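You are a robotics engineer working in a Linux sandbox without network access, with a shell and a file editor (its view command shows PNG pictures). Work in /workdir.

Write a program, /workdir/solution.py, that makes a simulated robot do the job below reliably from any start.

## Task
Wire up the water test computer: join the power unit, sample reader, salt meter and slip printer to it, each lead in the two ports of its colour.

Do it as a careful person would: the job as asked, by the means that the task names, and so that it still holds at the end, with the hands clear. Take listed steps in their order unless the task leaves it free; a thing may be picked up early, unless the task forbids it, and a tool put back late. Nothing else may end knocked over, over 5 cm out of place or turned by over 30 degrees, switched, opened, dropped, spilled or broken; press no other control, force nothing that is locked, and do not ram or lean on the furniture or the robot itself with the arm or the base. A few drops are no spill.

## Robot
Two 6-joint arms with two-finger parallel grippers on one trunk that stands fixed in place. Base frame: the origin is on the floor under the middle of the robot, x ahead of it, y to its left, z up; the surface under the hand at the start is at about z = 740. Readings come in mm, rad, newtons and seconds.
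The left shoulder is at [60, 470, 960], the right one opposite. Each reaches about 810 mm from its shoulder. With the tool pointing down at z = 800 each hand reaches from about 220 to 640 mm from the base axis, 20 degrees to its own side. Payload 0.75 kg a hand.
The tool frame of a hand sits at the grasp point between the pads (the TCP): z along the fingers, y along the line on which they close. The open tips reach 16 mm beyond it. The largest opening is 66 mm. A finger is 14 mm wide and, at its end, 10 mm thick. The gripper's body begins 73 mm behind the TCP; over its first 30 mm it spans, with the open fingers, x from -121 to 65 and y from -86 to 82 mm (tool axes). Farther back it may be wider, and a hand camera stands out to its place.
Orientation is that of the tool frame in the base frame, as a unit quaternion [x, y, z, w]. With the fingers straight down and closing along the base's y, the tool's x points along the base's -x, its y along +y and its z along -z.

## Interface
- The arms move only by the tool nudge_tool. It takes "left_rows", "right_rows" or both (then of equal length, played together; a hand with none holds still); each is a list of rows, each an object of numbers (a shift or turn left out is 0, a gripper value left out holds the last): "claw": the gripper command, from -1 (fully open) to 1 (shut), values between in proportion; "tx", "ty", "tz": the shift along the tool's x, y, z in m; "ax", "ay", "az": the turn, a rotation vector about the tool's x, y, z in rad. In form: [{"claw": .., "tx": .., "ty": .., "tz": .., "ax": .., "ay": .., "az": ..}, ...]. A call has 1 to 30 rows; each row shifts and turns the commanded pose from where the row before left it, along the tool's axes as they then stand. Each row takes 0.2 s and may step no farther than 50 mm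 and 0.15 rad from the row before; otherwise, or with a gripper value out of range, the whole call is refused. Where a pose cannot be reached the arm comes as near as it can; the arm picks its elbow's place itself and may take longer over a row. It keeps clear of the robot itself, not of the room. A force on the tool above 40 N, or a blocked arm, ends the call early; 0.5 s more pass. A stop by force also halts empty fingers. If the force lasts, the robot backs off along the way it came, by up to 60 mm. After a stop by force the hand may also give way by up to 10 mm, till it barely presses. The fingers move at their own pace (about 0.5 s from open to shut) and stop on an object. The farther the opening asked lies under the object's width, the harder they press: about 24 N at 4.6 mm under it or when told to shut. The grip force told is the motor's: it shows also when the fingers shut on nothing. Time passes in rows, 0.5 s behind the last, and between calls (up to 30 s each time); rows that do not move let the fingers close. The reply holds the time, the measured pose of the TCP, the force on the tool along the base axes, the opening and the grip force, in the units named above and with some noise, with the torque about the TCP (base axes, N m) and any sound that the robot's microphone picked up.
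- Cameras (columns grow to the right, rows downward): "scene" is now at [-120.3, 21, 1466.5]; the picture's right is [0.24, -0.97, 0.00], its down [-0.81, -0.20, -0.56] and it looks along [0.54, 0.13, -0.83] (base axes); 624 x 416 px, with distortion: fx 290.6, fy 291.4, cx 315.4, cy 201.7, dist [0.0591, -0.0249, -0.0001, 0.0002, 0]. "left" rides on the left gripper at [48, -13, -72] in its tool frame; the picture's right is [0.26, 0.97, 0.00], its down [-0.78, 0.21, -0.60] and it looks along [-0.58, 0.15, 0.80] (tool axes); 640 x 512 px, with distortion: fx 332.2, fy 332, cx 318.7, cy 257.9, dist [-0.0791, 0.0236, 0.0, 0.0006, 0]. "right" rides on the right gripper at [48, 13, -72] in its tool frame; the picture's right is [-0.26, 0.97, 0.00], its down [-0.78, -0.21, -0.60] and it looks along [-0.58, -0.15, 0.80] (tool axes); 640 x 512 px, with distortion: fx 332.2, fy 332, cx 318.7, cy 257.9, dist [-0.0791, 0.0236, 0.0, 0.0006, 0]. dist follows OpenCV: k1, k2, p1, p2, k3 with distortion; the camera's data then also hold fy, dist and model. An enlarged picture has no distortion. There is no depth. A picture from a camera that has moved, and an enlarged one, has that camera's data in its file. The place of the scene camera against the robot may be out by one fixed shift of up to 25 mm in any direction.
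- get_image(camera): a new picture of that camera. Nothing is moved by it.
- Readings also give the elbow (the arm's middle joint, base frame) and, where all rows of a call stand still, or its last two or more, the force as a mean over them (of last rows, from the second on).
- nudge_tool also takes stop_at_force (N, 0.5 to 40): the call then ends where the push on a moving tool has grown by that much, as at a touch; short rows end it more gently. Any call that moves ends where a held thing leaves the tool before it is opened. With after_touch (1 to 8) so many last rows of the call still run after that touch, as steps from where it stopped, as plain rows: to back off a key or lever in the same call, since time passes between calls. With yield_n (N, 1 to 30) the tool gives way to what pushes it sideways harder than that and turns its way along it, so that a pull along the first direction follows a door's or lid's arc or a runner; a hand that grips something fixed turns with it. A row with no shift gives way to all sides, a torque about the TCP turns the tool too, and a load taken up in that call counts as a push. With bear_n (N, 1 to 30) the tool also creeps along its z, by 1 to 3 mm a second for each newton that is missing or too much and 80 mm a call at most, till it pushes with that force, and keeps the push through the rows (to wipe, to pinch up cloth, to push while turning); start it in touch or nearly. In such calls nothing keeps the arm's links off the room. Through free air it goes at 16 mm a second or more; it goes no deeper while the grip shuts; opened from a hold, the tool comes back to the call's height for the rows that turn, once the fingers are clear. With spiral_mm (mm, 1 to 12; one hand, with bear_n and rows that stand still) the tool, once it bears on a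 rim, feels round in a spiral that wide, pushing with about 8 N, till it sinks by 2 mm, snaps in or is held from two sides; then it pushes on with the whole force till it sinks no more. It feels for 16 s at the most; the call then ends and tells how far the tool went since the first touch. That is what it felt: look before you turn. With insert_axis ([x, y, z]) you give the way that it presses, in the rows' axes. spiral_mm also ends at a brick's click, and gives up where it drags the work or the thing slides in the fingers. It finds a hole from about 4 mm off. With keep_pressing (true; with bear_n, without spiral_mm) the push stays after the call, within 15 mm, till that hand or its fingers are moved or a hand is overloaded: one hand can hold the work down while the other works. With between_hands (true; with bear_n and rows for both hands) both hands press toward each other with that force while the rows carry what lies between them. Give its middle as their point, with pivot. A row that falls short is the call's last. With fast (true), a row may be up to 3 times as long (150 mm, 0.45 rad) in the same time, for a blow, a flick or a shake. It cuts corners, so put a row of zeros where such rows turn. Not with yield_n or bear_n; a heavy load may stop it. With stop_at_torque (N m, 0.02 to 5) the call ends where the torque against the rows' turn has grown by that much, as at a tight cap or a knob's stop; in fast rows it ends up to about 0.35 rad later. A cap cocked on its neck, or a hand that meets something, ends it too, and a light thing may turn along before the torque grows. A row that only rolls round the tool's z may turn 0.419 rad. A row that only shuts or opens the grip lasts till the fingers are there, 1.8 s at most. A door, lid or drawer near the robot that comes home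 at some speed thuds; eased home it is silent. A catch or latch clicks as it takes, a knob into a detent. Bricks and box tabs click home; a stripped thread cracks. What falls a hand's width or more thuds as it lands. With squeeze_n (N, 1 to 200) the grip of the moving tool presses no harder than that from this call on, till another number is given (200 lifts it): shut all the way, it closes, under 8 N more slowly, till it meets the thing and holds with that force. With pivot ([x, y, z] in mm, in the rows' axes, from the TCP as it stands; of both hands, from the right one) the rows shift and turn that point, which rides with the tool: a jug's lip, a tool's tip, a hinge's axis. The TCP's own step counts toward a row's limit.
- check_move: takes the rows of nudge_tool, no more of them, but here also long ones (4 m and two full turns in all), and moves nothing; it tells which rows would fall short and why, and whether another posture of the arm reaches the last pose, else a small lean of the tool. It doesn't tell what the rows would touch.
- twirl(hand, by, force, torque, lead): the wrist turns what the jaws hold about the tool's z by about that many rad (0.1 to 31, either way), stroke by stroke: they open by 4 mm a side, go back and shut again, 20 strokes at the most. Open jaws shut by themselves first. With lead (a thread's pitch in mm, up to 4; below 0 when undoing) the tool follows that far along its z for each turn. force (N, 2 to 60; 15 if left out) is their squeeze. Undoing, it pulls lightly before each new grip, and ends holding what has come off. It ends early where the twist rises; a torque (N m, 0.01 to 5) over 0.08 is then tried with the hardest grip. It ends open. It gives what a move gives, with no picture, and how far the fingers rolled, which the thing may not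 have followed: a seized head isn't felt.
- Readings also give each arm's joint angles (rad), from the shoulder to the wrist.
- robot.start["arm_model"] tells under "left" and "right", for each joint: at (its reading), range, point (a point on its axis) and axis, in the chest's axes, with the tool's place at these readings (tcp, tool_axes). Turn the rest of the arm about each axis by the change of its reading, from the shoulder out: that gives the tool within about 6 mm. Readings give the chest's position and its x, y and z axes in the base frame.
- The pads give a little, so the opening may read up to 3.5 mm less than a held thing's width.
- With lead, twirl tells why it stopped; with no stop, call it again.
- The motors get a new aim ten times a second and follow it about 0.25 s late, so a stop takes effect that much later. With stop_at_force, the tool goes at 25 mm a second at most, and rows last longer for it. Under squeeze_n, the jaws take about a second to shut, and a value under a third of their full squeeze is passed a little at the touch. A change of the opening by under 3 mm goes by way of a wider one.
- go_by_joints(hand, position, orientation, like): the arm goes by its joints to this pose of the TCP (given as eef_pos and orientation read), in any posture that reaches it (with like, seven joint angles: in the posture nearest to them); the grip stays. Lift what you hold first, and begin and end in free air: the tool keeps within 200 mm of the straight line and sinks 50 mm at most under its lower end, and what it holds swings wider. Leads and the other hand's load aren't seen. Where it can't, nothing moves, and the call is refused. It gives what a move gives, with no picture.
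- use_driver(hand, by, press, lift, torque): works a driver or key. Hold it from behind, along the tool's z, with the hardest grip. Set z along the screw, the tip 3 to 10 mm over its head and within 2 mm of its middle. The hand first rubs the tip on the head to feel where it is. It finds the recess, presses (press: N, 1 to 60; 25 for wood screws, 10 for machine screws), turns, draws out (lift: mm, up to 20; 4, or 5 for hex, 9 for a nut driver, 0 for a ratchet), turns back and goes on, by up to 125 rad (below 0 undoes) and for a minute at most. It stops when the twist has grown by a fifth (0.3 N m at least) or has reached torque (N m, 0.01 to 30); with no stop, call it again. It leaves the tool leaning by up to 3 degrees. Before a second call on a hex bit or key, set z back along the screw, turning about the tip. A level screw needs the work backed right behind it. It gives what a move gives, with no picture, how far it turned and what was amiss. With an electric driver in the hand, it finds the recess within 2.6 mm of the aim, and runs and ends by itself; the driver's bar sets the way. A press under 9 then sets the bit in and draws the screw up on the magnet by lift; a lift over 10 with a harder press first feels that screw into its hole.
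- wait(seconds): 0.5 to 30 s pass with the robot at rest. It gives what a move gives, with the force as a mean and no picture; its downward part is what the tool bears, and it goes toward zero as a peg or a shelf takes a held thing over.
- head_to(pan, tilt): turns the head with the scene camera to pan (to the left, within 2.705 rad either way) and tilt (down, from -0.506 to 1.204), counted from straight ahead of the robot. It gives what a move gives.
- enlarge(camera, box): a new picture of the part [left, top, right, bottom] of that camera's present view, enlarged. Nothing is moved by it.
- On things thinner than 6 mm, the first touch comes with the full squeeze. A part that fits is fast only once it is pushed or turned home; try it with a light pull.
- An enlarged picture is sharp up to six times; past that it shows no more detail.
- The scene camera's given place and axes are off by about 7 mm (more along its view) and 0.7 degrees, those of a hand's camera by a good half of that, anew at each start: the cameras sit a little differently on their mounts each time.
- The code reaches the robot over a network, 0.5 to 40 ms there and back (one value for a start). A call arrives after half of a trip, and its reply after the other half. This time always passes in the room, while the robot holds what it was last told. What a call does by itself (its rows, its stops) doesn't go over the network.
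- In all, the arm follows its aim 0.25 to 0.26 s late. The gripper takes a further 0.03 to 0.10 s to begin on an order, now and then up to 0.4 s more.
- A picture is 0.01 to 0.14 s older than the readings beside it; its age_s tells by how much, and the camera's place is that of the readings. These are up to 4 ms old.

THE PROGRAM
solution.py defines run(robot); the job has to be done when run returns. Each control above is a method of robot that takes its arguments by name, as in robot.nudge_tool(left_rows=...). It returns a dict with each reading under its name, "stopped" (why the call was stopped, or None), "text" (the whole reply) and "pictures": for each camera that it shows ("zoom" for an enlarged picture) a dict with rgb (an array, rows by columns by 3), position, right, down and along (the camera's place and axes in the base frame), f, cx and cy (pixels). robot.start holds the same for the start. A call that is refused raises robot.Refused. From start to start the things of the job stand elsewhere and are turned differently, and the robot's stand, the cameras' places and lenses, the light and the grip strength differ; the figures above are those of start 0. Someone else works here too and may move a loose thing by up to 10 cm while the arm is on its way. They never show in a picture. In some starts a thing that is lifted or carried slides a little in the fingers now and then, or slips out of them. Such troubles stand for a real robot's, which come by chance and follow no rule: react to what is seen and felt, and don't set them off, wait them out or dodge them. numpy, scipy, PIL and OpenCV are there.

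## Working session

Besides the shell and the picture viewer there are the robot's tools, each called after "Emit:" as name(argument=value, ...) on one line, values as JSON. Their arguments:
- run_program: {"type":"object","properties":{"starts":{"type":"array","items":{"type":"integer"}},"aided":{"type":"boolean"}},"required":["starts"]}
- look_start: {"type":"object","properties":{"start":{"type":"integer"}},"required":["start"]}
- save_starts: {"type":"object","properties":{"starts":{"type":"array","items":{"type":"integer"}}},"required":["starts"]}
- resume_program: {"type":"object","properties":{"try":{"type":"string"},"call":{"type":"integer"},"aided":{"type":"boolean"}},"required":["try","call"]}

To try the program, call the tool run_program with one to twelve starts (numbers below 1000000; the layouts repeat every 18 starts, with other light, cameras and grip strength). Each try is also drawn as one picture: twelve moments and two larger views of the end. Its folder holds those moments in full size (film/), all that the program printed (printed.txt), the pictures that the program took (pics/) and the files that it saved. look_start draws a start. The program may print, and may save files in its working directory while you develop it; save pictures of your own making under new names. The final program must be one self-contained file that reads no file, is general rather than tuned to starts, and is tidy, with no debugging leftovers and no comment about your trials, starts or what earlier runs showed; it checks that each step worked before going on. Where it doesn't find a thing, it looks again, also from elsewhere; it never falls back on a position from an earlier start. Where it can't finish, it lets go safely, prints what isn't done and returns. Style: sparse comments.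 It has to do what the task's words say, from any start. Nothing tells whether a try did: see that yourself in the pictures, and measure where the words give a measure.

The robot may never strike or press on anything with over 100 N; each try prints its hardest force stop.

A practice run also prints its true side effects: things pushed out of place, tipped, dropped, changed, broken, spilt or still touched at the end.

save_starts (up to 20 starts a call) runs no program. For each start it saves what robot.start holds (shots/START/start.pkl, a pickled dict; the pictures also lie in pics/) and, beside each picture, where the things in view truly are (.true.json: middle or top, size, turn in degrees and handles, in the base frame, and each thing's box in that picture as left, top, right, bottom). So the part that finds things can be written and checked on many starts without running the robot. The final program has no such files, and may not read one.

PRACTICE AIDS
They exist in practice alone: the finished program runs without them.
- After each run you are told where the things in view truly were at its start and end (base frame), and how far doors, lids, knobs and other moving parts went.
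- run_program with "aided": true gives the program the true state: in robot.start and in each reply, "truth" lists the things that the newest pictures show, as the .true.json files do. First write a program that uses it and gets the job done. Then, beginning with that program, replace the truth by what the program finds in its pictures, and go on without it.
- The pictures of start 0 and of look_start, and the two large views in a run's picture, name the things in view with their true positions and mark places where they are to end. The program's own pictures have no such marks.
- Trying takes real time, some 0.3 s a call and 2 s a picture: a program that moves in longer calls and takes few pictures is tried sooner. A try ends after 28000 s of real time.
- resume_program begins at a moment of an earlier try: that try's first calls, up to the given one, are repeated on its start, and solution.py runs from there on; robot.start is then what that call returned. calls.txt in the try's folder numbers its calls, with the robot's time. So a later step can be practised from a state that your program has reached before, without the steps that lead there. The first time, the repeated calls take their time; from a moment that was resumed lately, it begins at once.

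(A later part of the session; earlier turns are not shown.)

```bash
cd /workdir; wc -l src/*.py; cat src/a_geom.py src/c_arm.py
```

```text
  115 src/a_geom.py
  427 src/b_vision.py
  201 src/c_arm.py
  145 src/d_bench.py
  296 src/e_hands.py
  180 src/f_job.py
   92 src/z_debug.py
 1456 total
"""Wires up the water test computer: eight plugs into the ports of their colours."""
import itertools

import cv2
import numpy as np
from scipy import ndimage
from scipy.spatial.transform import Rotation

TABLE = 740.0
DEVICES = {"black": "power unit", "blue": "sample reader", "red": "salt meter", "yellow": "slip printer"}
COLOURS = tuple(DEVICES)
DEVICE_TOP = {"black": 826, "blue": 843, "red": 820, "yellow": 870}
COMPUTER_TOP = 815

# Plug frame: origin in the middle of the body, x toward the pin, z up.
BODY = np.array([15.0, 9.0, 7.5])
BODY_ROUND = 2.9
BOOT = ((-15.0, 4.87), (-25.0, 3.13))
PIN = {"black": (10.0, 2.3, 2.3), "red": (14.0, 1.8, 1.8), "blue": (9.0, 6.0, 2.3), "yellow": (13.0, 6.0, 4.0)}
FLAT_PINS = ("blue", "yellow")

# Port frame: origin in the middle of the hole's mouth, x into the device, z up.
DISC = 15.0
PORT_HEIGHT = 40.0
HOLE = {"black": (3.2, 3.2), "red": (2.2, 2.2), "blue": (6.5, 2.8), "yellow": (6.5, 4.5)}

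# Finger corners as (x, outward from the pad, z) in the tool frame: at the tip, and 40 mm behind it.
FINGER = np.array([[5, 0, 16], [-5, 0, 16], [5, 1.5, 16], [-5, 1.5, 16],
                   [12.8, 3.7, -24], [-19, 3.7, -24], [12.8, 19.5, -24], [-12.8, 19.5, -24]])
HAND = np.array([(x, y, z) for z, xs in ((-73, np.linspace(-121, 65, 13)), (-125, (-121, 75)))
                 for x in xs for y in (-86, -30, 30, 86)])

# Points at a lead's height all over the table.
MAP_STEP = 1.5
MAP = np.stack(np.meshgrid(np.arange(100, 620, MAP_STEP), np.arange(-600, 660, MAP_STEP), [TABLE + 3], indexing="ij"), -1)[:, :, 0]


class Trouble(Exception):
    """A step did not work out."""


def pose(position=(0, 0, 0), axes=None):
    T = np.eye(4)
    T[:3, 3] = position
    if axes is not None:
        T[:3, :3] = axes
    return T


def turn(x=0.0, y=0.0, z=0.0):
    return pose(axes=Rotation.from_euler("xyz", [x, y, z], degrees=True).as_matrix())


def shift(x=0.0, y=0.0, z=0.0):
    return pose((x, y, z))


def inv(T):
    return pose(-T[:3, :3].T @ T[:3, 3], T[:3, :3].T)


def apply(T, points):
    if T.ndim > 2:
        return points @ T[:, :3, :3].transpose(0, 2, 1) + T[:, None, :3, 3]
    return np.asarray(points, float) @ T[:3, :3].T + T[:3, 3]


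def to_vector(T):
    return np.r_[T[:3, 3], Rotation.from_matrix(T[:3, :3]).as_rotvec()]


def from_vector(v):
    return pose(v[:3], Rotation.from_rotvec(v[3:]).as_matrix())


def heading(T):
    return np.degrees(np.arctan2(T[..., 1, 0], T[..., 0, 0]))


def wrap(degrees):
    return (degrees + 180) % 360 - 180


def unit(v):
    return v / np.maximum(np.linalg.norm(v, axis=-1, keepdims=True), 1e-9)


def hand_axes(yaw, tilt):
    """Fingers down, leaning forward by tilt toward the heading yaw."""
    return turn(z=yaw) @ turn(y=180 - tilt)


def ring(count):
    angles = np.arange(count) * 2 * np.pi / count
    return np.column_stack([np.cos(angles), np.sin(angles)])


def corners(half):
    return np.array(list(itertools.product((-1, 1), repeat=3))) * np.asarray(half, float)


def raised(T, height):
    return shift(z=height) @ T


def level(T):
    return pose(T[:3, 3]) @ turn(z=heading(T))


def distance(a, b):
    return np.linalg.norm(a[..., :3, 3] - b[..., :3, 3], axis=-1)


def excess(x):
    return np.maximum(x, 0) ** 2


PARK = (290, 480, 980)
CRUISE = 818.0


class Arm:
    """One arm: kinematics, moves that allow for the joints' friction, and its camera."""

    def __init__(self, robot, side):
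        self.robot, self.side = robot, side
        self.sign = 1 if side == "left" else -1
        model, chest = robot.start["arm_model"][side], np.array(robot.start["chest position"])
        self.used = [i for i, axis in enumerate(model["axis"]) if np.any(axis)]
        self.zero, self.limits, self.axes, self.points = (
            np.array(model[key], float)[self.used] for key in ("at", "range", "axis", "point"))
        self.axes, self.points = unit(self.axes), self.points + chest
        self.zero_tool = pose(model["tcp"] + chest, Rotation.from_matrix(np.transpose(model["tool_axes"])).as_matrix())
        self.lens = robot.start["pictures"][side]
        self.mount = None
        # From the scene camera's frame to the frame of this arm's readings.
        self.frame = np.eye(4)
        self.held, self.snapped = None, False
        self.read(robot.start)
        self.command = self.tool

    def forward(self, joints):
        T, axes, points = np.eye(4), [], []
        for axis, point, angle in zip(self.axes, self.points, joints - self.zero):
            axes.append(T[:3, :3] @ axis)
            points.append(apply(T, point))
            R = cv2.Rodrigues(axis * angle)[0]
            T = T @ pose(point - R @ point, R)
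        T = T @ self.zero_tool
        return T, np.vstack([np.cross(axes, T[:3, 3] - points).T, np.transpose(axes)])

    def solve(self, target, seed=None):
        """Joint angles for a tool pose, and by how many mm they miss it."""
        joints = np.array(self.joints if seed is None else seed, float)
        weight = np.repeat([1, 200], 3)
        for _ in range(40):
            T, J = self.forward(joints)
            miss = np.r_[target[:3, 3] - T[:3, 3], cv2.Rodrigues(target[:3, :3] @ T[:3, :3].T)[0].ravel()] * weight
            if np.linalg.norm(miss) < 0.01:
                break
            J = J * weight[:, None]
            step = J.T @ np.linalg.solve(J @ J.T + 9 * np.eye(6), miss)
            joints = np.clip(joints + step * min(1, 0.4 / np.abs(step).max()), *self.limits.T)
        return joints, np.linalg.norm(miss)

    def strain(self, tools):
        """How awkward these tool poses are for the joints and for the plate that the arms stand on."""
        shoulder, elbow, wrist = self.points[[1, 2, 4]]
        upper, fore, hand = np.linalg.norm([elbow - shoulder, wrist - elbow, self.zero_tool[:3, 3] - wrist], axis=1)
        along = tools[:, :3, 2]
        way = tools[:, :3, 3] - hand * along - shoulder
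        span, out = np.linalg.norm(way, axis=1), unit(way * [1, 1, 0])
        slope = np.arcsin(way[:, 2] / span) - np.arccos(np.clip((span ** 2 + fore ** 2 - upper ** 2) / (2 * span * fore), -1, 1))
        outward, sideways = np.sum(along * out, 1), np.abs(np.cross(out, along)[:, 2])
        ahead = outward * np.cos(slope) + along[:, 2] * np.sin(slope)
        bend = outward * np.sin(slope) - along[:, 2] * np.cos(slope)
        yaw = wrap(heading(tools) + 180)
        roll = np.maximum(np.abs(yaw - np.degrees(np.arctan2(out[:, 1], out[:, 0]))), np.abs(yaw) + 20)
        body = apply(tools, HAND)
        plate = np.minimum(190 - body[..., 0], 850 - body[..., 2]).max(1)
        return (excess((span / (upper + fore) - 0.92) / 0.018) + excess((0.3 - bend - 0.5 * sideways) / 0.08)
                + excess((-0.2 - ahead) / 0.06) + excess((roll - 105) / 14) + excess(plate / 5))

    def read(self, reply):
        self.tool = pose(reply[self.side + "_eef_pos"], Rotation.from_quat(reply[self.side + "_orientation"]).as_matrix())
        self.width, self.force = reply[self.side + "_width"], np.array(reply[self.side + "_ft_force"])
        self.joints = self.solve(self.tool, np.array(reply[self.side + "_joint angles"])[self.used])[0]

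    def lead(self):
        """How far each joint's command is ahead of the joint."""
        return self.solve(self.command)[0] - self.joints

    def band(self, tool):
        """The leads (falling, rising) within which friction keeps each joint still."""
        reach = np.linalg.norm(tool[:2, 3] - self.points[1, :2])
        return np.array([[-3, -12 - 0.032 * reach, -8, -2.7, -5, -3], [3, 6, 6, 2.7, 5, 3]]) / 1000

    def rows(self, path, pace=25.0):
        rows, last = [], self.command
        for target in path:
            start, swing = last, to_vector(inv(last) @ target)[3:]
            way = target[:3, 3] - start[:3, 3]
            count = int(max(np.linalg.norm(way) / pace, np.linalg.norm(swing) / max(0.12, pace / 400))) + 1
            for share in np.arange(1, count + 1) / count:
                now = pose(start[:3, 3] + share * way, start[:3, :3] @ Rotation.from_rotvec(share * swing).as_matrix())
                step = to_vector(inv(last) @ now) / [1000, 1000, 1000, 1, 1, 1]
                rows.append(dict(zip(("tx", "ty", "tz", "ax", "ay", "az"), step.tolist())))
                last = now
        return rows

    def can_follow(self, path):
        try:
            return "fall short" not in self.robot.check_move(**{self.side + "_rows": self.rows(path, 250)[:30]})["text"]
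        except self.robot.Refused:
            return False

    def send(self, rows, **options):
        try:
            reply = self.robot.nudge_tool(**{self.side + "_rows": rows}, **options)
        except self.robot.Refused as refusal:
            raise Trouble(f"the {self.side} arm refused a move: {refusal}")
        self.read(reply)
        self.snapped |= "snap" in "".join(line for line in reply["text"].splitlines() if "heard" in line)
        if reply["stopped"] or "commanded pose" in reply["text"]:
            self.command = self.tool
        if self.held is not None and self.width < 11:
            self.held = None
            raise Trouble("the plug slipped out of the fingers")
        return reply["stopped"]

    def drive(self, path, pace=25.0, opening=None, rest=0):
        """Commands these poses in turn, as they are."""
        rows = self.rows(path, pace) + [{}] * rest
        if opening is not None:
            rows[0]["claw"] = 1 - opening / 33
        self.command = path[-1]
        for first in range(0, len(rows), 30):
            stopped = self.send(rows[first:first + 30])
            if stopped:
                raise Trouble(f"the {self.side} arm was stopped: {stopped}")

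    def move(self, *targets, pace=25.0, opening=None, rest=0, free=True):
        """Moves through these poses, commanding each joint beyond its goal by its friction band."""
        path, goal, lead = [], self.joints, self.lead()
        for target in targets:
            before, goal = goal, self.solve(target, goal)[0]
            band = self.band(target)
            lead = np.where(np.abs(goal - before) < 0.0008, np.clip(lead, *band), np.where(goal > before, band[1], band[0]))
            path.append(target @ inv(self.forward(goal)[0]) @ self.forward(goal + lead)[0])
        self.drive(path, pace, opening, rest)
        if distance(self.tool, targets[-1]) > 30:
            self.command = self.tool
            raise Trouble(f"the {self.side} arm fell short")
        if free:
            # The true command is never told; what the joints did shows where it must be.
            lead, way = self.lead(), self.joints - before
            moved = (np.abs(way) > 0.003) & (way * (goal - before) > 0)
            likely = np.where(moved, np.where(way > 0, band[1], band[0]), np.clip(lead, *band))
            self.command = (self.command @ inv(self.forward(self.joints + lead)[0])
                            @ self.forward(self.joints + lead + 0.75 * (likely - lead))[0])

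    def settle(self, target, tolerance, tries=3):
        """Moves to the pose and corrects till the miss along each base axis is within tolerance."""
        for _ in range(tries):
            self.move(target, rest=2)
            note("miss", self.tool[:3, 3] - target[:3, 3])
            if np.all(np.abs(self.tool[:3, 3] - target[:3, 3]) < tolerance):
                return

    def travel(self, target, opening=None):
        """Goes there by way of a height that clears the leads."""
        path = [raised(T, max(0, CRUISE - T[2, 3])) for T in (self.tool, target)] + [target]
        self.move(*(T for T, before in zip(path, [self.tool] + path) if T is target or not np.allclose(T, before)),
                  pace=35, opening=opening)

    def park(self):
        home = pose(np.multiply(PARK, (1, self.sign, 1))) @ hand_axes(0, 0)
        if distance(self.tool, home) > 25:
            self.move(raised(self.tool, max(0, 850 - self.tool[2, 3])), home, pace=45)

    def grip(self, opening):
        if opening:
            self.held = None
        return self.send([{"claw": 1 - opening / 33}])

    def picture(self, box):
        return self.robot.enlarge(camera=self.side, box=[int(v) for v in box])["pictures"]["zoom"]

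    def calibrate(self):
        """Finds where the camera truly sits from how it sees the fingers against the table."""
        best = -1
        for yaw in (0, -45, 45):
            self.move(pose((330, 200 * self.sign, 905)) @ hand_axes(yaw, -10), pace=40, opening=34)
            shots = []
            for opening in (34, 66):
                self.grip(opening)
                view = View(self.picture((120, 80, 520, 400)))
                view.camera = inv(self.tool) @ view.given
                shots.append((view, self.width))
            mount, support = fit_mount(shots)
            note("calibration", self.side, support, to_vector(inv(view.camera) @ mount))
            if support > best:
                best, self.mount = support, mount
            if best > 0.85:
                return

    def look(self, point, radius):
        """A view round this point, so many mm to each side, with the fingers masked."""
        c = apply(inv(self.tool @ self.mount), point)
        size = np.array(self.lens["rgb"].shape[1::-1])
        scale = self.lens["f"] / max(c[2], 30)
        half = size / 2 * np.clip(2 * radius * scale / size[1], 1 / 6, 1)
        middle = np.clip(c[:2] * scale + [self.lens["cx"], self.lens["cy"]], half, size - half)
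        view = View(self.picture(np.r_[middle - half, middle + half]), self.tool @ self.mount)
        view.hide_fingers(self.tool, self.width)
        return view
```

```bash
cd /workdir; cat src/e_hands.py src/f_job.py
```

```text
STAND_OFF = 50.0
# Openings read on a plug that lies flat, and on one that lies on its side.
FLAT, ON_SIDE = (15.6, 18.0), (12.5, 15.6)
CLEAR = 9.0


def grasp_frame(tilt, flip=0):
    """The tool's pose in the plug's frame."""
    return shift(-1, 0, -2.5) @ hand_axes(flip, tilt) @ shift(z=-16)


def strain(bench, arm, tools):
    """How awkward these tool poses of the scene frame are; beyond AWKWARD they are not to be tried."""
    tools = np.reshape(tools, (-1, 4, 4))
    return arm.strain(arm.frame @ tools) + bench.crowding(tools)


def register(bench, arm, near):
    """Ties the arm's frame to the scene camera's by looking at a free port near this y."""
    for port in sorted((p for p in bench.ports if not p.filled), key=lambda p: abs(p.place[1, 3] - near))[:3]:
        stands = [port.place @ shift(-95, 0, 35) @ hand_axes(0, tilt) for tilt in (20, 35)]
        costs = strain(bench, arm, stands)
        if costs.min() > AWKWARD:
            continue
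        arm.travel(arm.frame @ stands[int(costs[0] > costs[1] + 2)], opening=66)
        guess = arm.frame @ port.place
        fit = fit_port(arm.look(guess[:3, 3], 70), port.colour, guess, 40, (30, 30, 30, 5, 5, 10))
        note("register", arm.side, fit.pose[:3, 3] - port.place[:3, 3], fit.support)
        if fit.support > 0.7:
            arm.frame = pose(fit.pose[:3, 3] - port.place[:3, 3])
            port.place = pose(port.place[:3, 3]) @ turn(z=heading(fit.pose))
            return


class Pick:
    """Taking one lying plug. Poses are in the arm's frame."""

    def __init__(self, bench, arm, colour, guess, grasp):
        self.bench, self.arm, self.colour, self.grasp = bench, arm, colour, grasp
        self.plug = arm.frame @ guess
        self.places = np.arange(-23, 40, 2.0)

    def at(self, x=-1, y=0, z=0):
        return self.plug @ shift(x + 1, y, z) @ self.grasp

    def reaches(self, *tools):
        return strain(self.bench, self.arm, inv(self.arm.frame) @ np.array(tools)) < 1.5 * AWKWARD

    def sight(self):
        """Finds the plug from above, and tells how many leads are in the fingers' way at each place along it."""
        bench, arm, guess = self.bench, self.arm, self.plug
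        for radius in (70, 160):
            view = arm.look(guess[:3, 3], radius)
            near = lambda p: np.linalg.norm(p - guess[:3, 3]) < 0.7 * radius and bench.on_table(apply(inv(arm.frame), p))
            found = [f for f in search_plugs(view, self.colour, near, guess[:3, 3], guess[2, 3]) if f[0] > 0.52]
            if found:
                break
        else:
            bench.sightings.append((self.colour, inv(arm.frame) @ guess, False))
            raise Trouble(f"no {self.colour} plug lies where it was seen")
        score, plug = max(found, key=lambda f: f[0] - distance(f[1], guess) / 250)
        fit = fit_plug(view, self.colour, plug)
        self.plug = level(fit.pose)
        note("plug", self.colour, score, fit.support, to_vector(inv(guess) @ fit.pose))
        if distance(self.plug, guess) > 45 or not self.reaches(self.at())[0]:
            bench.sightings.append((self.colour, inv(arm.frame) @ self.plug, True))
            raise Trouble(f"the {self.colour} plug lies otherwise than it seemed")
        hanging = any(p.filled and distance(arm.frame @ p.place, self.plug) < 140 for p in bench.ports)
        clutter = clutter_along(view, self.colour, self.plug, self.places, (3, 10, 18, 26)[:4 if hanging else 2])
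        arm.move(self.at(z=24), opening=28, rest=2)
        fit = fit_plug(arm.look(self.plug[:3, 3], 36), self.colour, self.plug, (3, 3, 3, 4, 5, 4))
        note("plug2", to_vector(inv(self.plug) @ fit.pose), fit.support, "clutter", hanging, clutter[::2].astype(int).tolist())
        if fit.support > 0.4:
            self.plug = level(fit.pose)
        return clutter

    def close(self, x, y=0):
        arm = self.arm
        arm.move(self.at(x, y, 24), self.at(x, y, 4), opening=28 + 2 * abs(y), rest=1)
        arm.settle(self.at(x, y), (2.2, 2.2, 1.3), 2)
        if arm.grip(0):
            arm.grip(28)
            arm.move(self.at(x, y, 3))
            arm.grip(0)
        note("grip", x, y, arm.width)

    def let_go(self):
        self.arm.grip(30)
        self.arm.move(raised(self.arm.tool, 55))
        self.arm.grip(62)

    def draw_back(self, x):
        """Slides the plug out from under what lies on its nose."""
        ways = np.array([45, 30, 15])
        way = ways[self.reaches(*(self.at(x - w) for w in ways))].max(initial=0)
        self.arm.move(self.at(x - way, 0, 2), pace=10, free=False)
        self.plug = self.plug @ shift(-way)

    def sweep(self, side, height):
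        """Strokes across the plug with shut fingers."""
        path = [self.at(-1, side * y, z) for y, z in ((-24, 24), (-24, height), (38, height), (15, height + 2), (15, 55))]
        if self.reaches(*path).all():
            self.arm.move(*path[:2], opening=0, rest=2)
            self.arm.move(*path[2:], pace=10, free=False)
        self.arm.move(self.at(z=55), opening=62)

    def topple(self, side):
        """Rolls the gripped plug past its edge and lets it fall flat."""
        for side in (side, -side):
            rolled = self.plug @ shift(z=9) @ turn(x=48 * side) @ self.grasp
            if self.reaches(rolled)[0] and self.arm.can_follow([rolled]):
                self.arm.move(self.at(z=12), rolled, pace=10)
                self.arm.grip(30)
                self.arm.move(rolled @ shift(z=-25), self.at(z=55), opening=30)
                return self.arm.grip(62)
        self.let_go()

    def take(self, luck):
        arm, places, askew = self.arm, self.places, 0
        arm.travel(self.at(z=55), opening=62)
        for attempt in range(6):
            clutter = self.sight()
            side = (-1) ** (attempt + luck)
            cost = np.maximum(clutter - CLEAR, 0) + np.abs(places + 1) / 8 + 4 * (places < -7) + 1000 * (places > 5)
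            cost += 1000 * ~self.reaches(*(self.at(x) for x in places))
            x = places[np.argmin(cost)]
            if cost.min() > 25 and attempt < 3:
                note("SWEEP")
                self.sweep((-1) ** luck, 11.5 if attempt == 0 else 1)
                continue
            self.close(x, 6 * side * askew)
            if x < -7:
                note("TOW")
                if arm.width < FLAT[1]:
                    self.draw_back(x)
                self.let_go()
            elif ON_SIDE[0] < arm.width < ON_SIDE[1]:
                note("TOPPLE")
                self.topple(side)
            elif FLAT[0] <= arm.width < FLAT[1]:
                # The pads centre the plug and square it up.
                off = to_vector(self.grasp @ inv(arm.tool) @ self.plug)
                arm.held = inv(self.grasp) @ from_vector(off * [1, 0, 1, 0, 1, 0])
                self.bench.sightings = [s for s in self.bench.sightings if s[0] != self.colour]
                if clutter[places > x].max() > CLEAR:
                    self.draw_back(x)
                return
            else:
                askew = int(arm.width > FLAT[1])
                self.let_go()
        raise Trouble(f"the fingers did not close cleanly on the {self.colour} plug")


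def lay_down(arm, spot):
    target = arm.frame @ spot @ inv(arm.held)
    arm.travel(raised(target, 10))
    arm.move(raised(target, -1.5), pace=6, free=False)
    arm.drive([arm.tool])
    arm.grip(30)
    arm.move(raised(arm.tool, 40))


class Insertion:
    """Putting the held plug into a port. Places are those of the pin's tip in the port's frame."""

    # The tip seems this deep when it touches the face, and when it is surely in the hole.
    TOUCH, ENTERED = 2.0, 4.8

    def __init__(self, bench, arm, port):
        self.bench, self.arm, self.port, self.colour = bench, arm, port, port.colour
        self.place = arm.frame @ port.place
        self.length = PIN[port.colour][0]
        self.pin = shift(BODY[0] + self.length)

    def at(self, x, y=0, z=0):
        return self.place @ shift(x, y, z) @ inv(self.arm.held @ self.pin)

    def tip(self):
        return (inv(self.place) @ self.arm.tool @ self.arm.held @ self.pin)[:3, 3]

    def approach(self):
        """From the stand-off, finds how the plug sits in the fingers and where the port is."""
        arm, port = self.arm, self.port
        arm.travel(self.at(-STAND_OFF, 0, -5))
        plug = arm.tool @ arm.held
        fit = fit_held(arm.look(plug[:3, 3], 36), self.colour, plug, search=True)
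        note("held", to_vector(inv(plug) @ fit.pose), fit.support, fit.count)
        if fit.support > 0.45:
            arm.held = inv(arm.tool) @ fit.pose
        for side, radius, reach in ((0, 50, 16), (15, 80, 28), (-15, 80, 28)):
            if side:
                arm.move(self.at(-STAND_OFF, side, -14))
            view = arm.look(self.place[:3, 3], radius)
            view.hide_plug(arm.tool @ arm.held, self.colour)
            fit = fit_port(view, self.colour, self.place, reach, (reach, reach, reach, 3, 3, 6))
            note("port", to_vector(inv(self.place) @ fit.pose), fit.support, fit.count)
            if fit.support > 0.55:
                break
        else:
            raise Trouble(f"{port} is not where it was seen")
        self.place = fit.pose
        port.place = pose(port.place[:3, 3]) @ turn(z=heading(self.place))
        if strain(self.bench, arm, port.place @ inv(level(self.place)) @ self.at(self.length))[0] > 2 * AWKWARD:
            raise Trouble(f"the {self.colour} plug sits badly in the fingers")

    def sight(self):
        """Renews the places of plug and port from one picture of both."""
        arm, gap = self.arm, -self.tip()[0]
        view = arm.look(apply(self.place, [-16 - gap / 2, 0, 0]), 34 + gap / 2)
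        plug = arm.tool @ arm.held
        fit = fit_held(view, self.colour, plug)
        if fit.support < 0.4:
            fit = fit_held(view, self.colour, plug, search=True)
        slid = distance(plug @ self.pin, fit.pose @ self.pin)
        note("held", to_vector(inv(plug) @ fit.pose), fit.support, fit.count, slid)
        if fit.support > 0.7 and slid > 1.2:
            arm.held = inv(arm.tool) @ fit.pose
        view.hide_plug(arm.tool @ arm.held, self.colour)
        fit = fit_port(view, self.colour, self.place, 5, (4, 4, 4, 2, 2, 2))
        note("near", to_vector(inv(self.place) @ fit.pose), fit.support, fit.count, "tip", to_vector(inv(fit.pose) @ arm.tool @ arm.held @ self.pin))
        if fit.support > 0.55:
            self.place = fit.pose

    def enter(self, width):
        """Presses the pin lightly on the face and steers it round the mouth till it goes in."""
        trim = np.zeros(2)
        for step, aim in enumerate(np.vstack([[(0, 0.2)] * 4, width * ring(7)[[2, 4, 6, 1, 3, 5, 0]]])):
            x, *across = self.tip()
            if x > self.ENTERED:
                return True
            trim = np.clip(0.7 * trim + 0.6 * (aim - across), -3, 3) if step else np.array([0, 0.5])
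            self.arm.move(self.at(max(x + 2.3, self.TOUCH + 1.3), *(aim + trim)), pace=2, rest=2, free=False)
            note("enter", self.tip(), self.arm.force)
        return self.tip()[0] > self.ENTERED

    def seat(self):
        """Pushes on along the hole till the plug snaps home, and never much farther."""
        arm, stalls = self.arm, 0
        while not arm.snapped and stalls < 5:
            x, *across = self.tip()
            if x > self.length + 5:
                break
            if stalls:
                across = 0.5 * np.array(across) + 0.9 * ring(3)[stalls % 3]
            arm.move(self.at(min(x + 4.5, max(self.length + 2, x + 3)), *across), pace=2, rest=2, free=False)
            note("seat", self.tip(), arm.force, arm.snapped)
            stalls += self.tip()[0] < x + 0.8
        return arm.snapped

    def run(self):
        arm = self.arm
        arm.snapped = False
        self.approach()
        for attempt in range(4):
            for x in (-22, -8, -1):
                arm.move(self.at(x, 0, 0.3), pace=8, rest=2)
                self.sight()
            try:
                if self.enter(0.7 + 0.4 * attempt):
                    self.sight()
                    if self.tip()[0] > self.ENTERED - 1.3:
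                        self.seat()
            except Trouble:
                if arm.held is None:
                    raise
            if arm.snapped:
                self.port.filled = True
                drift = self.place[:3, 3] - (arm.frame @ self.port.place)[:3, 3]
                arm.frame = pose(np.clip(drift / 2, -3, 3)) @ arm.frame
                arm.drive([arm.tool])
                arm.grip(30)
                arm.move(raised(arm.tool, 40))
                return
            note("BACK OUT")
            arm.move(self.at(-6, *self.tip()[1:]), pace=3, free=False)
        raise Trouble(f"the plug did not snap into {self.port}")


def recover(bench, arm):
    """Lays down whatever is held, clear of the devices, and parks the arm."""
    try:
        if arm.held is not None:
            plug = inv(arm.frame) @ level(arm.tool @ arm.held)
            back = shift(min(0, -115 - bench.depth(plug[:3, 3])))
            arm.move(back @ arm.tool, pace=8)
            lay_down(arm, raised(back @ plug, TABLE + BODY[2] - plug[2, 3]))
    except Trouble:
        pass
    for _ in range(3):
        try:
            arm.grip(34)
            return arm.park()
        except Trouble:
            continue


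AWKWARD = 10.0
PORT_TILTS = (14, 20, 26, 32, 38, 44)
RELAY_TILTS = (-15, 0, 14, 26, 38)
LEAD_REACH = 400.0


class Job:
    def __init__(self, robot):
        self.arms = [Arm(robot, side) for side in ("left", "right")]
        self.bench = Bench(robot, self.arms)
        self.relayed = None
        self.unhookings = 0
        self.apart = self.tangled = None

    def cost(self, arm, tools):
        cost = strain(self.bench, arm, tools)
        return cost + 100 * (cost > AWKWARD)

    def direct_ways(self, plugs, port):
        """Each arm and grasp, with what it costs to take each of these plugs straight to the port."""
        for arm, tilt in itertools.product(self.arms, PORT_TILTS):
            grasp = grasp_frame(tilt)
            at_port = self.cost(arm, [port.place @ shift(-gap) @ grasp for gap in (BODY[0], STAND_OFF + 25)]).max()
            if at_port < 150:
                yield at_port + self.cost(arm, plugs @ grasp) + ((tilt - 17) / 16) ** 2, arm, grasp

    def relay_ways(self, plug, port, wanted=None):
        """Each arm and grasp, with the best spot to lay the plug down at and the cost of that."""
        spots, costs = self.bench.clear_spots()
        ends = [p.place for p in self.bench.ports_of(port.colour) if p.filled] + self.bench.loose[port.colour]
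        costs += excess((distance(spots, max(ends, key=lambda T: distance(T, plug))) - LEAD_REACH + 60) / 20)
        costs += distance(spots, plug) / 150
        if wanted:
            costs += wanted(spots)
        else:
            costs += np.min([np.full(len(spots), 300)] + [way[0] for way in self.direct_ways(spots, port)], 0)
        best = np.argsort(costs)[:1500]
        spots, costs = spots[best], costs[best]
        for arm, tilt, flip in itertools.product(self.arms, RELAY_TILTS, (0, 180)):
            grasp = grasp_frame(tilt, flip)
            at_plug = self.cost(arm, plug @ grasp)[0]
            if at_plug < 100:
                swing = np.abs(wrap(heading(spots) + flip) - wrap(heading(plug) + flip))
                total = costs + 2 * self.cost(arm, spots @ grasp) + 300 * (swing > 160)
                yield at_plug + total.min() + ((tilt - 14) / 16) ** 2 + flip / 90 + 6, arm, grasp, spots[np.argmin(total)]

    def plan(self, plug, port, wanted=None):
        """The arm, its grasp, and the spot to relay the plug to if it cannot go straight to the port."""
        ways = [] if wanted else [(cost[0], arm, grasp, None) for cost, arm, grasp in self.direct_ways(plug[None], port) if cost[0] < 100]
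        if min((way[0] for way in ways), default=np.inf) > 7 or port.failures > 2:
            ways += self.relay_ways(plug, port, wanted)
        luck = np.random.default_rng(port.failures)
        ways.sort(key=lambda way: way[0] + luck.uniform(0, 2 * port.failures))
        for cost, arm, grasp, spot in ways[:10]:
            goal = port.place @ shift(-BODY[0]) if spot is None else spot
            start, end = (arm.frame @ T @ grasp for T in (plug, goal))
            if arm.can_follow([raised(start, 60), start, raised(start, 60), raised(end, 30), end]):
                note("plan", str(port), plug, arm.side, "tilt", np.degrees(np.arcsin(grasp[0, 2])), "cost", cost, "spot", spot)
                return arm, grasp, spot
        raise Trouble(f"no arm reaches the {port.colour} plug")

    def carry(self, plug, port, wanted=None):
        arm, grasp, spot = self.plan(plug, port, wanted)
        self.relayed = None
        try:
            if port.failures and spot is None:
                register(self.bench, arm, port.place[1, 3])
            Pick(self.bench, arm, port.colour, plug, grasp).take(port.failures)
            if spot is None:
                Insertion(self.bench, arm, port).run()
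            else:
                lay_down(arm, spot)
                self.relayed = None if wanted else (spot, port)
        except Trouble:
            recover(self.bench, arm)
            raise

    def far_pair(self):
        """The two leads whose ports lie farthest apart: hooked together, they would not reach."""
        spans = {c: [p.place[1, 3] for p in self.bench.ports_of(c)] for c in COLOURS if self.bench.ports_of(c)}
        pairs = [pair for pair in itertools.combinations(spans, 2)
                 if max(spans[pair[0]][0] - spans[pair[1]][1], spans[pair[1]][0] - spans[pair[0]][1]) > 100]
        return pairs[0] if pairs else None

    def inner_end(self, colour, other):
        """The lead's loose plug and open port on the side of the other lead."""
        side = -1 if self.bench.ports_of(other)[0].place[1, 3] > self.bench.ports_of(colour)[0].place[1, 3] else 0
        return self.bench.loose[colour][side], [p for p in self.bench.ports_of(colour) if not p.filled][side]

    def untangle(self):
        """The move that frees the first of the two far leads from the second, if it needs one."""
        first, second = self.apart
        if not (self.bench.loose[first] and self.bench.loose[second]):
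            return None
        uppers = [upper for upper, _ in self.bench.crossings(self.apart)]
        note("crossings", uppers)
        if len(set(uppers)) == 2 and self.unhookings < 3:
            self.unhookings += 1
            upper, lower = self.apart if uppers[0] == first else self.apart[::-1]
            plug, port = self.inner_end(upper, lower)
            across = inv(self.inner_end(lower, upper)[0])
            side = -np.sign((across @ plug)[1, 3])
            return plug, port, lambda spots: ((side * (across @ spots)[:, 1, 3] - 70) / 8) ** 2
        if uppers.count(second) % 2:
            return self.inner_end(second, first)
        return None

    def next_move(self):
        """Each lead's short way first; the leads are then completed in the order of their devices."""
        bench, moves = self.bench, []
        if self.relayed:
            spot, port = self.relayed
            for plug in bench.loose[port.colour]:
                if distance(plug, spot) < 50 and not port.filled:
                    return plug, port
        if self.tangled:
            move = self.untangle()
            if move and move[1].failures < 4:
                return move
            self.tangled = False
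        for rank, colour in enumerate(COLOURS):
            plugs, ports = bench.loose[colour], [p for p in bench.ports_of(colour) if not p.filled]
            pairs = zip(plugs, ports) if len(plugs) == len(ports) else itertools.product(plugs, ports)
            turn_of = rank + 1 if len(ports) == 1 else 0
            if self.apart and colour == self.apart[1]:
                turn_of = max(turn_of, COLOURS.index(self.apart[0]) + 1.5)
            moves += [(1000 * turn_of + distance(plug, port.place) + 5000 * (port.failures // 3), plug, port)
                      for plug, port in pairs if port.failures < 10]
        return min(moves, key=lambda move: move[0])[1:] if moves else None

    def work(self):
        bench = self.bench
        for arm in self.arms:
            arm.park()
        for arm in self.arms:
            arm.calibrate()
            arm.park()
        bench.find_ports()
        for arm in self.arms:
            register(bench, arm, 190 * arm.sign)
            arm.park()
        self.apart = self.far_pair()
        self.tangled = self.apart is not None
        idle = 0
        for _ in range(60):
            move = None
            try:
                bench.survey()
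                move = self.next_move()
                if move:
                    self.carry(*move)
            except Trouble as trouble:
                print(f"Trouble: {trouble}.")
                if move:
                    move[1].failures += 1
                else:
                    for arm in self.arms:
                        recover(bench, arm)
                continue
            idle = 0 if move else idle + 1
            if idle > 2 or idle and all(p.filled for p in bench.ports):
                return

    def report(self):
        missing = [str(p) for p in self.bench.ports if not p.filled]
        missing += [f"the {c} ports (not found)" for c in COLOURS if not self.bench.ports_of(c)]
        print("Not done: no plug in " + ", ".join(missing) + "." if missing else "All four leads are plugged in.")


def run(robot):
    job = Job(robot)
    try:
        job.work()
    except Trouble as trouble:
        print(f"Trouble: {trouble}.")
    for arm in job.arms:
        recover(job.bench, arm)
    job.report()
```

```bash
cd /workdir; cat src/d_bench.py; cat lg.sh; cat src/z_debug.py
```

```text
class Port:
    def __init__(self, colour, place):
        self.colour, self.place = colour, place
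        self.on_computer = self.filled = False
        self.failures = 0

    def __str__(self):
        return f"the {self.colour} port of the {'computer' if self.on_computer else DEVICES[self.colour]}"


class Bench:
    """What the cameras show of ports and leads, in the scene camera's frame."""

    def __init__(self, robot, arms):
        self.robot, self.arms = robot, arms
        self.ports, self.views, self.loose = [], [], {}
        # What the hand cameras saw from close by: (colour, pose, whether a plug lay there).
        self.sightings = []

    def ports_of(self, colour):
        return sorted((p for p in self.ports if p.colour == colour), key=lambda p: p.place[1, 3])

    def depth(self, points):
        """How far behind the devices' faces these points lie."""
        xs, ys = np.transpose([p.place[:2, 3] for p in self.ports])
        return points[..., 0] - xs[np.argmin(np.abs(points[..., 1:2] - ys), -1)]

    def on_table(self, points):
        ys, depth = [p.place[1, 3] for p in self.ports], self.depth(points)
        return (depth < -18) & (depth > -360) & (points[..., 1] > min(ys) - 170) & (points[..., 1] < max(ys) + 200)

    def crowding(self, tools):
        """How close the hand comes to table, devices and seated plugs in these tool poses."""
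        body = apply(tools, HAND)
        room = body[..., 2] - TABLE - 12
        for port in self.ports:
            x, y = np.moveaxis(body[..., :2] - port.place[:2, 3], -1, 0)
            half, top = (50, COMPUTER_TOP) if port.on_computer else (80, DEVICE_TOP[port.colour])
            top = np.where(port.on_computer & (x > 95), 1020, np.minimum(top, 845 + x))
            room = np.where((np.abs(y) < half) & (x > -10), np.minimum(room, body[..., 2] - top), room)
            if port.filled:
                room = np.where((np.abs(y) < 32) & (x > -55), np.minimum(room, body[..., 2] - 785), room)
        fingers = apply(tools, np.vstack([finger(side, 30) for side in (-1, 1)]))
        return excess((15 - room.min(1)) / 5) + excess((self.depth(fingers).max(1) + 8) / 2.5)

    def scene_views(self, x, ys=(390, 30, -330), half=(84, 56)):
        for arm in self.arms:
            arm.park()
        middles = self.scene.project([[x, y, TABLE] for y in ys])
        boxes = np.clip(np.hstack([middles - half, middles + half]), 0, np.tile(self.scene.size, 2))
        return [View(self.robot.enlarge(camera="scene", box=[int(v) for v in box])["pictures"]["zoom"]) for box in boxes]

    def hand_views(self, stands):
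        """Views from above the table's near side, from each (sideways offset, tilt) of each arm."""
        views = []
        for arm in self.arms:
            for y, tilt in stands:
                arm.move(pose((285, y * arm.sign, 935)) @ hand_axes(0, tilt), pace=45, opening=66)
                views.append(arm.look(arm.tool[:3, 3], 500))
                views[-1].camera = inv(arm.frame) @ views[-1].camera
            arm.park()
        return views

    def find_ports(self):
        found, views = {}, []
        for attempt in range(4):
            if attempt < 3:
                self.robot.head_to(pan=0.03 + 0.05 * attempt, tilt=0.95 - 0.04 * attempt)
                self.scene = View(self.robot.get_image(camera="scene")["pictures"]["scene"])
                views += self.scene_views(520) if attempt == 0 else self.scene_views(540, range(-450, 600, 200), (60, 40))
            else:
                views += self.hand_views(((400, 0), (200, 0)))
            found = {c: distinct([f for view in views for f in search_ports(view, c) if f[0] > 0.85], 70) for c in COLOURS}
            if all(len(pair) >= 2 for pair in found.values()):
                break
        self.ports = [Port(c, place) for c, pair in found.items() if len(pair) >= 2 for _, place in pair[:2]]
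        if not self.ports:
            raise Trouble("no pair of ports was found")
        middle = np.median([p.place[1, 3] for p in self.ports])
        for colour in {p.colour for p in self.ports}:
            min(self.ports_of(colour), key=lambda p: abs(p.place[1, 3] - middle)).on_computer = True
        note("ports", [p.place for p in self.ports])

    def check_ports(self):
        """Follows ports that have moved, and notices plugs that have come out."""
        for colour in COLOURS:
            free = distinct([f for view in self.views for f in search_ports(view, colour)], 30)
            for port in self.ports_of(colour):
                score, place = max((f for f in free if distance(f[1], port.place) < 125), key=lambda f: f[0], default=(0, None))
                if port.filled and score > 0.96: note("filled port scores", str(port), score)
                if score > 1.1:
                    if port.filled: note("CAME OUT", str(port))
                    port.filled = False
                    if distance(place, port.place) > 6:
                        note("PORT MOVED", str(port), place)
                        port.place = pose(place[:3, 3], port.place[:3, :3])

    def find_plugs(self, views, colour):
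        seated = [p.place[:3, 3] for p in self.ports_of(colour) if p.filled]
        allowed = lambda p: self.on_table(p) and all(np.linalg.norm(p - end) < 560 for end in seated)
        found = distinct([f for view in views for f in search_plugs(view, colour, allowed)], 28)
        for seen_colour, seen, there in self.sightings:
            for k, (score, plug) in enumerate(found):
                if seen_colour == colour and distance(seen, plug) < 20:
                    found[k] = (max(score, 0.75), seen) if there else (score - 0.2, plug)
        return sorted(found, key=lambda f: -f[0])

    def survey(self):
        """Looks the bench over; where plugs are missing, the hands look too."""
        self.views = self.scene_views(np.median([p.place[0, 3] for p in self.ports]) - 105)
        self.check_ports()
        extra = []
        for colour in COLOURS:
            wanted = sum(not p.filled for p in self.ports_of(colour))
            found = self.find_plugs(self.views, colour) if wanted else []
            if sum(score > 0.7 for score, _ in found) < wanted:
                extra = extra or self.hand_views(((400, -25), (140, -25)))
                found = self.find_plugs(self.views + extra, colour)
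            if wanted: note("loose", colour, found[:3])
            self.loose[colour] = sorted((plug for score, plug in found[:wanted] if score > 0.5), key=lambda T: T[1, 3])

    def crossings(self, pair):
        """Where these two leads cross, as (upper colour, place), the farthest from the robot first."""
        kept = []
        for view in self.views + self.hand_views(((130, -35),)):
            for upper, lower, place in search_crossings(view, self.on_table):
                if {upper, lower} == set(pair) and all(np.linalg.norm(place - other) > 35 for _, other in kept):
                    kept.append((upper, place))
        return sorted(kept, key=lambda crossing: -crossing[1][0])

    def clear_spots(self):
        """Poses at which a plug could be laid down, and how crowded each is."""
        taken = np.max([table_map(view, view.likeness(c, 0.6)) for view in self.views for c in COLOURS], 0) > 0.6
        room = ndimage.distance_transform_edt(~(taken & self.on_table(MAP))) * MAP_STEP
        places = MAP[::12, ::12].reshape(-1, 3) * [1, 1, 0] + [0, 0, TABLE + BODY[2]]
        depth = self.depth(places)
        places = places[(depth < -65) & (depth > -240) & self.on_table(places + [0, 120, 0]) & self.on_table(places - [0, 120, 0])]
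        spots = np.tile([turn(z=yaw) for yaw in range(-90, 91, 18)], (len(places), 1, 1, 1))
        spots[..., :3, 3] = places[:, None]
        spots = spots.reshape(-1, 4, 4)
        along = apply(spots, np.array([[x, 0, 0] for x in (-22, -8, 8, 22)], float))
        room = sample_at(room, (along[..., 1::-1] - MAP[0, 0, 1::-1]) / MAP_STEP).min(1)
        return spots, excess((34 - room) / 8) + (heading(spots) / 50) ** 2
#!/bin/bash
# usage: lg.sh run [from] [to]
d=$(ls -d /workdir/runs/$1* | head -1)
grep -v " miss " $d/log.txt | grep -v "!! \['stops so far[^']*'\]$" | sed "s/'stops so far[^']*', //; s/the \(left\|right\) tool went since the first touch/went/; s/stopped in row . (\(left\|right\) hand): //" | awk -v a=${2:-0} -v b=${3:-99999} '{ if ($0 ~ /^#/) {n=substr($1,2)+0}; if (n>=a && n<=b) print }' | cut -c1-${W:-170}


import os, pickle, time
np.set_printoptions(suppress=True, linewidth=200, precision=1)
_calls = [0]; _pics = [0]


def _fmt(a):
    if isinstance(a, np.ndarray):
        if a.shape == (4, 4): return "<%d %d %d y%d>" % (*a[:3, 3], heading(a))
        if a.shape == (6,) and np.abs(a[3:]).max() < 3.2 and not getattr(a, "raw", 0): a = a * [1, 1, 1, 57.3, 57.3, 57.3]
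        return "[" + " ".join("%.1f" % v for v in a.ravel()) + "]"
    if isinstance(a, (float, np.floating)): return "%.2f" % a
    if isinstance(a, (list, tuple)): return "(" + ", ".join(_fmt(x) for x in a) + ")"
    return str(a)


def note(*a):
    print("#%d p%d" % (_calls[0], _pics[0]), *[_fmt(x) for x in a], flush=True)


def extra(r):
    return [l for l in r["text"].split("\n") if not l.startswith(("left", "right", "chest", "head", "clock", "stops so far"))]


_fit = Fit.__init__; _last = []
def _fit2(self, start, parts, *a, **k):
    _fit(self, start, parts, *a, **k)
    view = parts[0][0]
    if getattr(view, "number", None) is None: return
    img = getattr(view, "drawn", None)
    if img is None:
        img = view.drawn = (255 * (np.clip(view.rgb[..., ::-1], 0, 255) / 255) ** 0.75).astype(np.uint8).copy()
    img = img.copy()
    for v, _, o in parts:
        if v is view:
            px = v.project(apply(self.pose, o(v, self.pose)[0]))
            for p, s in zip(px, v.shows(px)):
                cv2.circle(img, tuple(np.clip(p * 4, -1e5, 1e5).astype(int).tolist()), 5, (0, 255, 0) if s else (255, 0, 255), -1, shift=2)
    cv2.putText(img, "p%d s%.2f" % (view.number, self.support), (5, 25), 0, 0.8, (0, 255, 255), 2)
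    cv2.imwrite("dbg/%03d.jpg" % view.number, img)
Fit.__init__ = _fit2

_look = Arm.look
def _look2(self, *a, **k):
    v = _look(self, *a, **k); _pics[0] += 1; v.number = _pics[0]
    cv2.imwrite("dbg/%03d.jpg" % v.number, np.clip(v.rgb[..., ::-1], 0, 255).astype(np.uint8))
    pickle.dump(dict(pic=_last[0], camera=v.camera, tool=self.tool, width=self.width, side=self.side), open("dbg/%03d.pkl" % v.number, "wb"))
    return v
Arm.look = _look2


_rec = []
_send = Arm.send
def _send2(self, rows, **options):
    before = dict(tool0=self.tool, joints0=self.joints.copy(), command=self.command, held=self.held is not None)
    try:
        return _send(self, rows, **options)
    finally:
        r = _reply[0]
        _rec.append(dict(before, n=_calls[0], side=self.side, rows=rows, options=options, tool=self.tool, joints=self.joints.copy(), after=self.command,
                         cj=self.solve(before["command"])[0], force=r[self.side + "_ft_force"], torque=r[self.side + "_torque"], clock=r["clock"], stopped=r["stopped"], width=self.width))
Arm.send = _send2
_reply = [None]


class _Robot:
    def __init__(self, r): self.r = r; self.start = r.start; self.Refused = r.Refused
    def __getattr__(self, n):
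        f = getattr(self.r, n)
        def g(**k):
            _calls[0] += 1
            out = f(**k)
            if n == "nudge_tool": _reply[0] = out
            if n == "enlarge": _last[:] = [out["pictures"]["zoom"]]
            if n in ("nudge_tool", "go_by_joints", "wait") and extra(out): note("!!", str(extra(out)).replace("; the commanded pose is now the measured one", "")[:260])
            if n == "check_move" and "short" in out["text"]: note("check", out["text"][:130])
            if n == "enlarge" and k["camera"] == "scene": pickle.dump(_last[0], open("dbg/s%03d.pkl" % _calls[0], "wb"))
            return out
        return g


_run = run
def run(robot):
    os.makedirs("dbg", exist_ok=True)
    import sys
    out = sys.stdout; sys.stdout = open("log.txt", "w")
    try: _run(_Robot(robot))
    finally:
        pickle.dump(dict(rec=_rec, start={k: v for k, v in robot.start.items() if k != "pictures"}), open("rec.pkl", "wb"))
        sys.stdout.close(); sys.stdout = out
        print("".join(l for l in open("log.txt") if not l.startswith("#"))[-900:])
```

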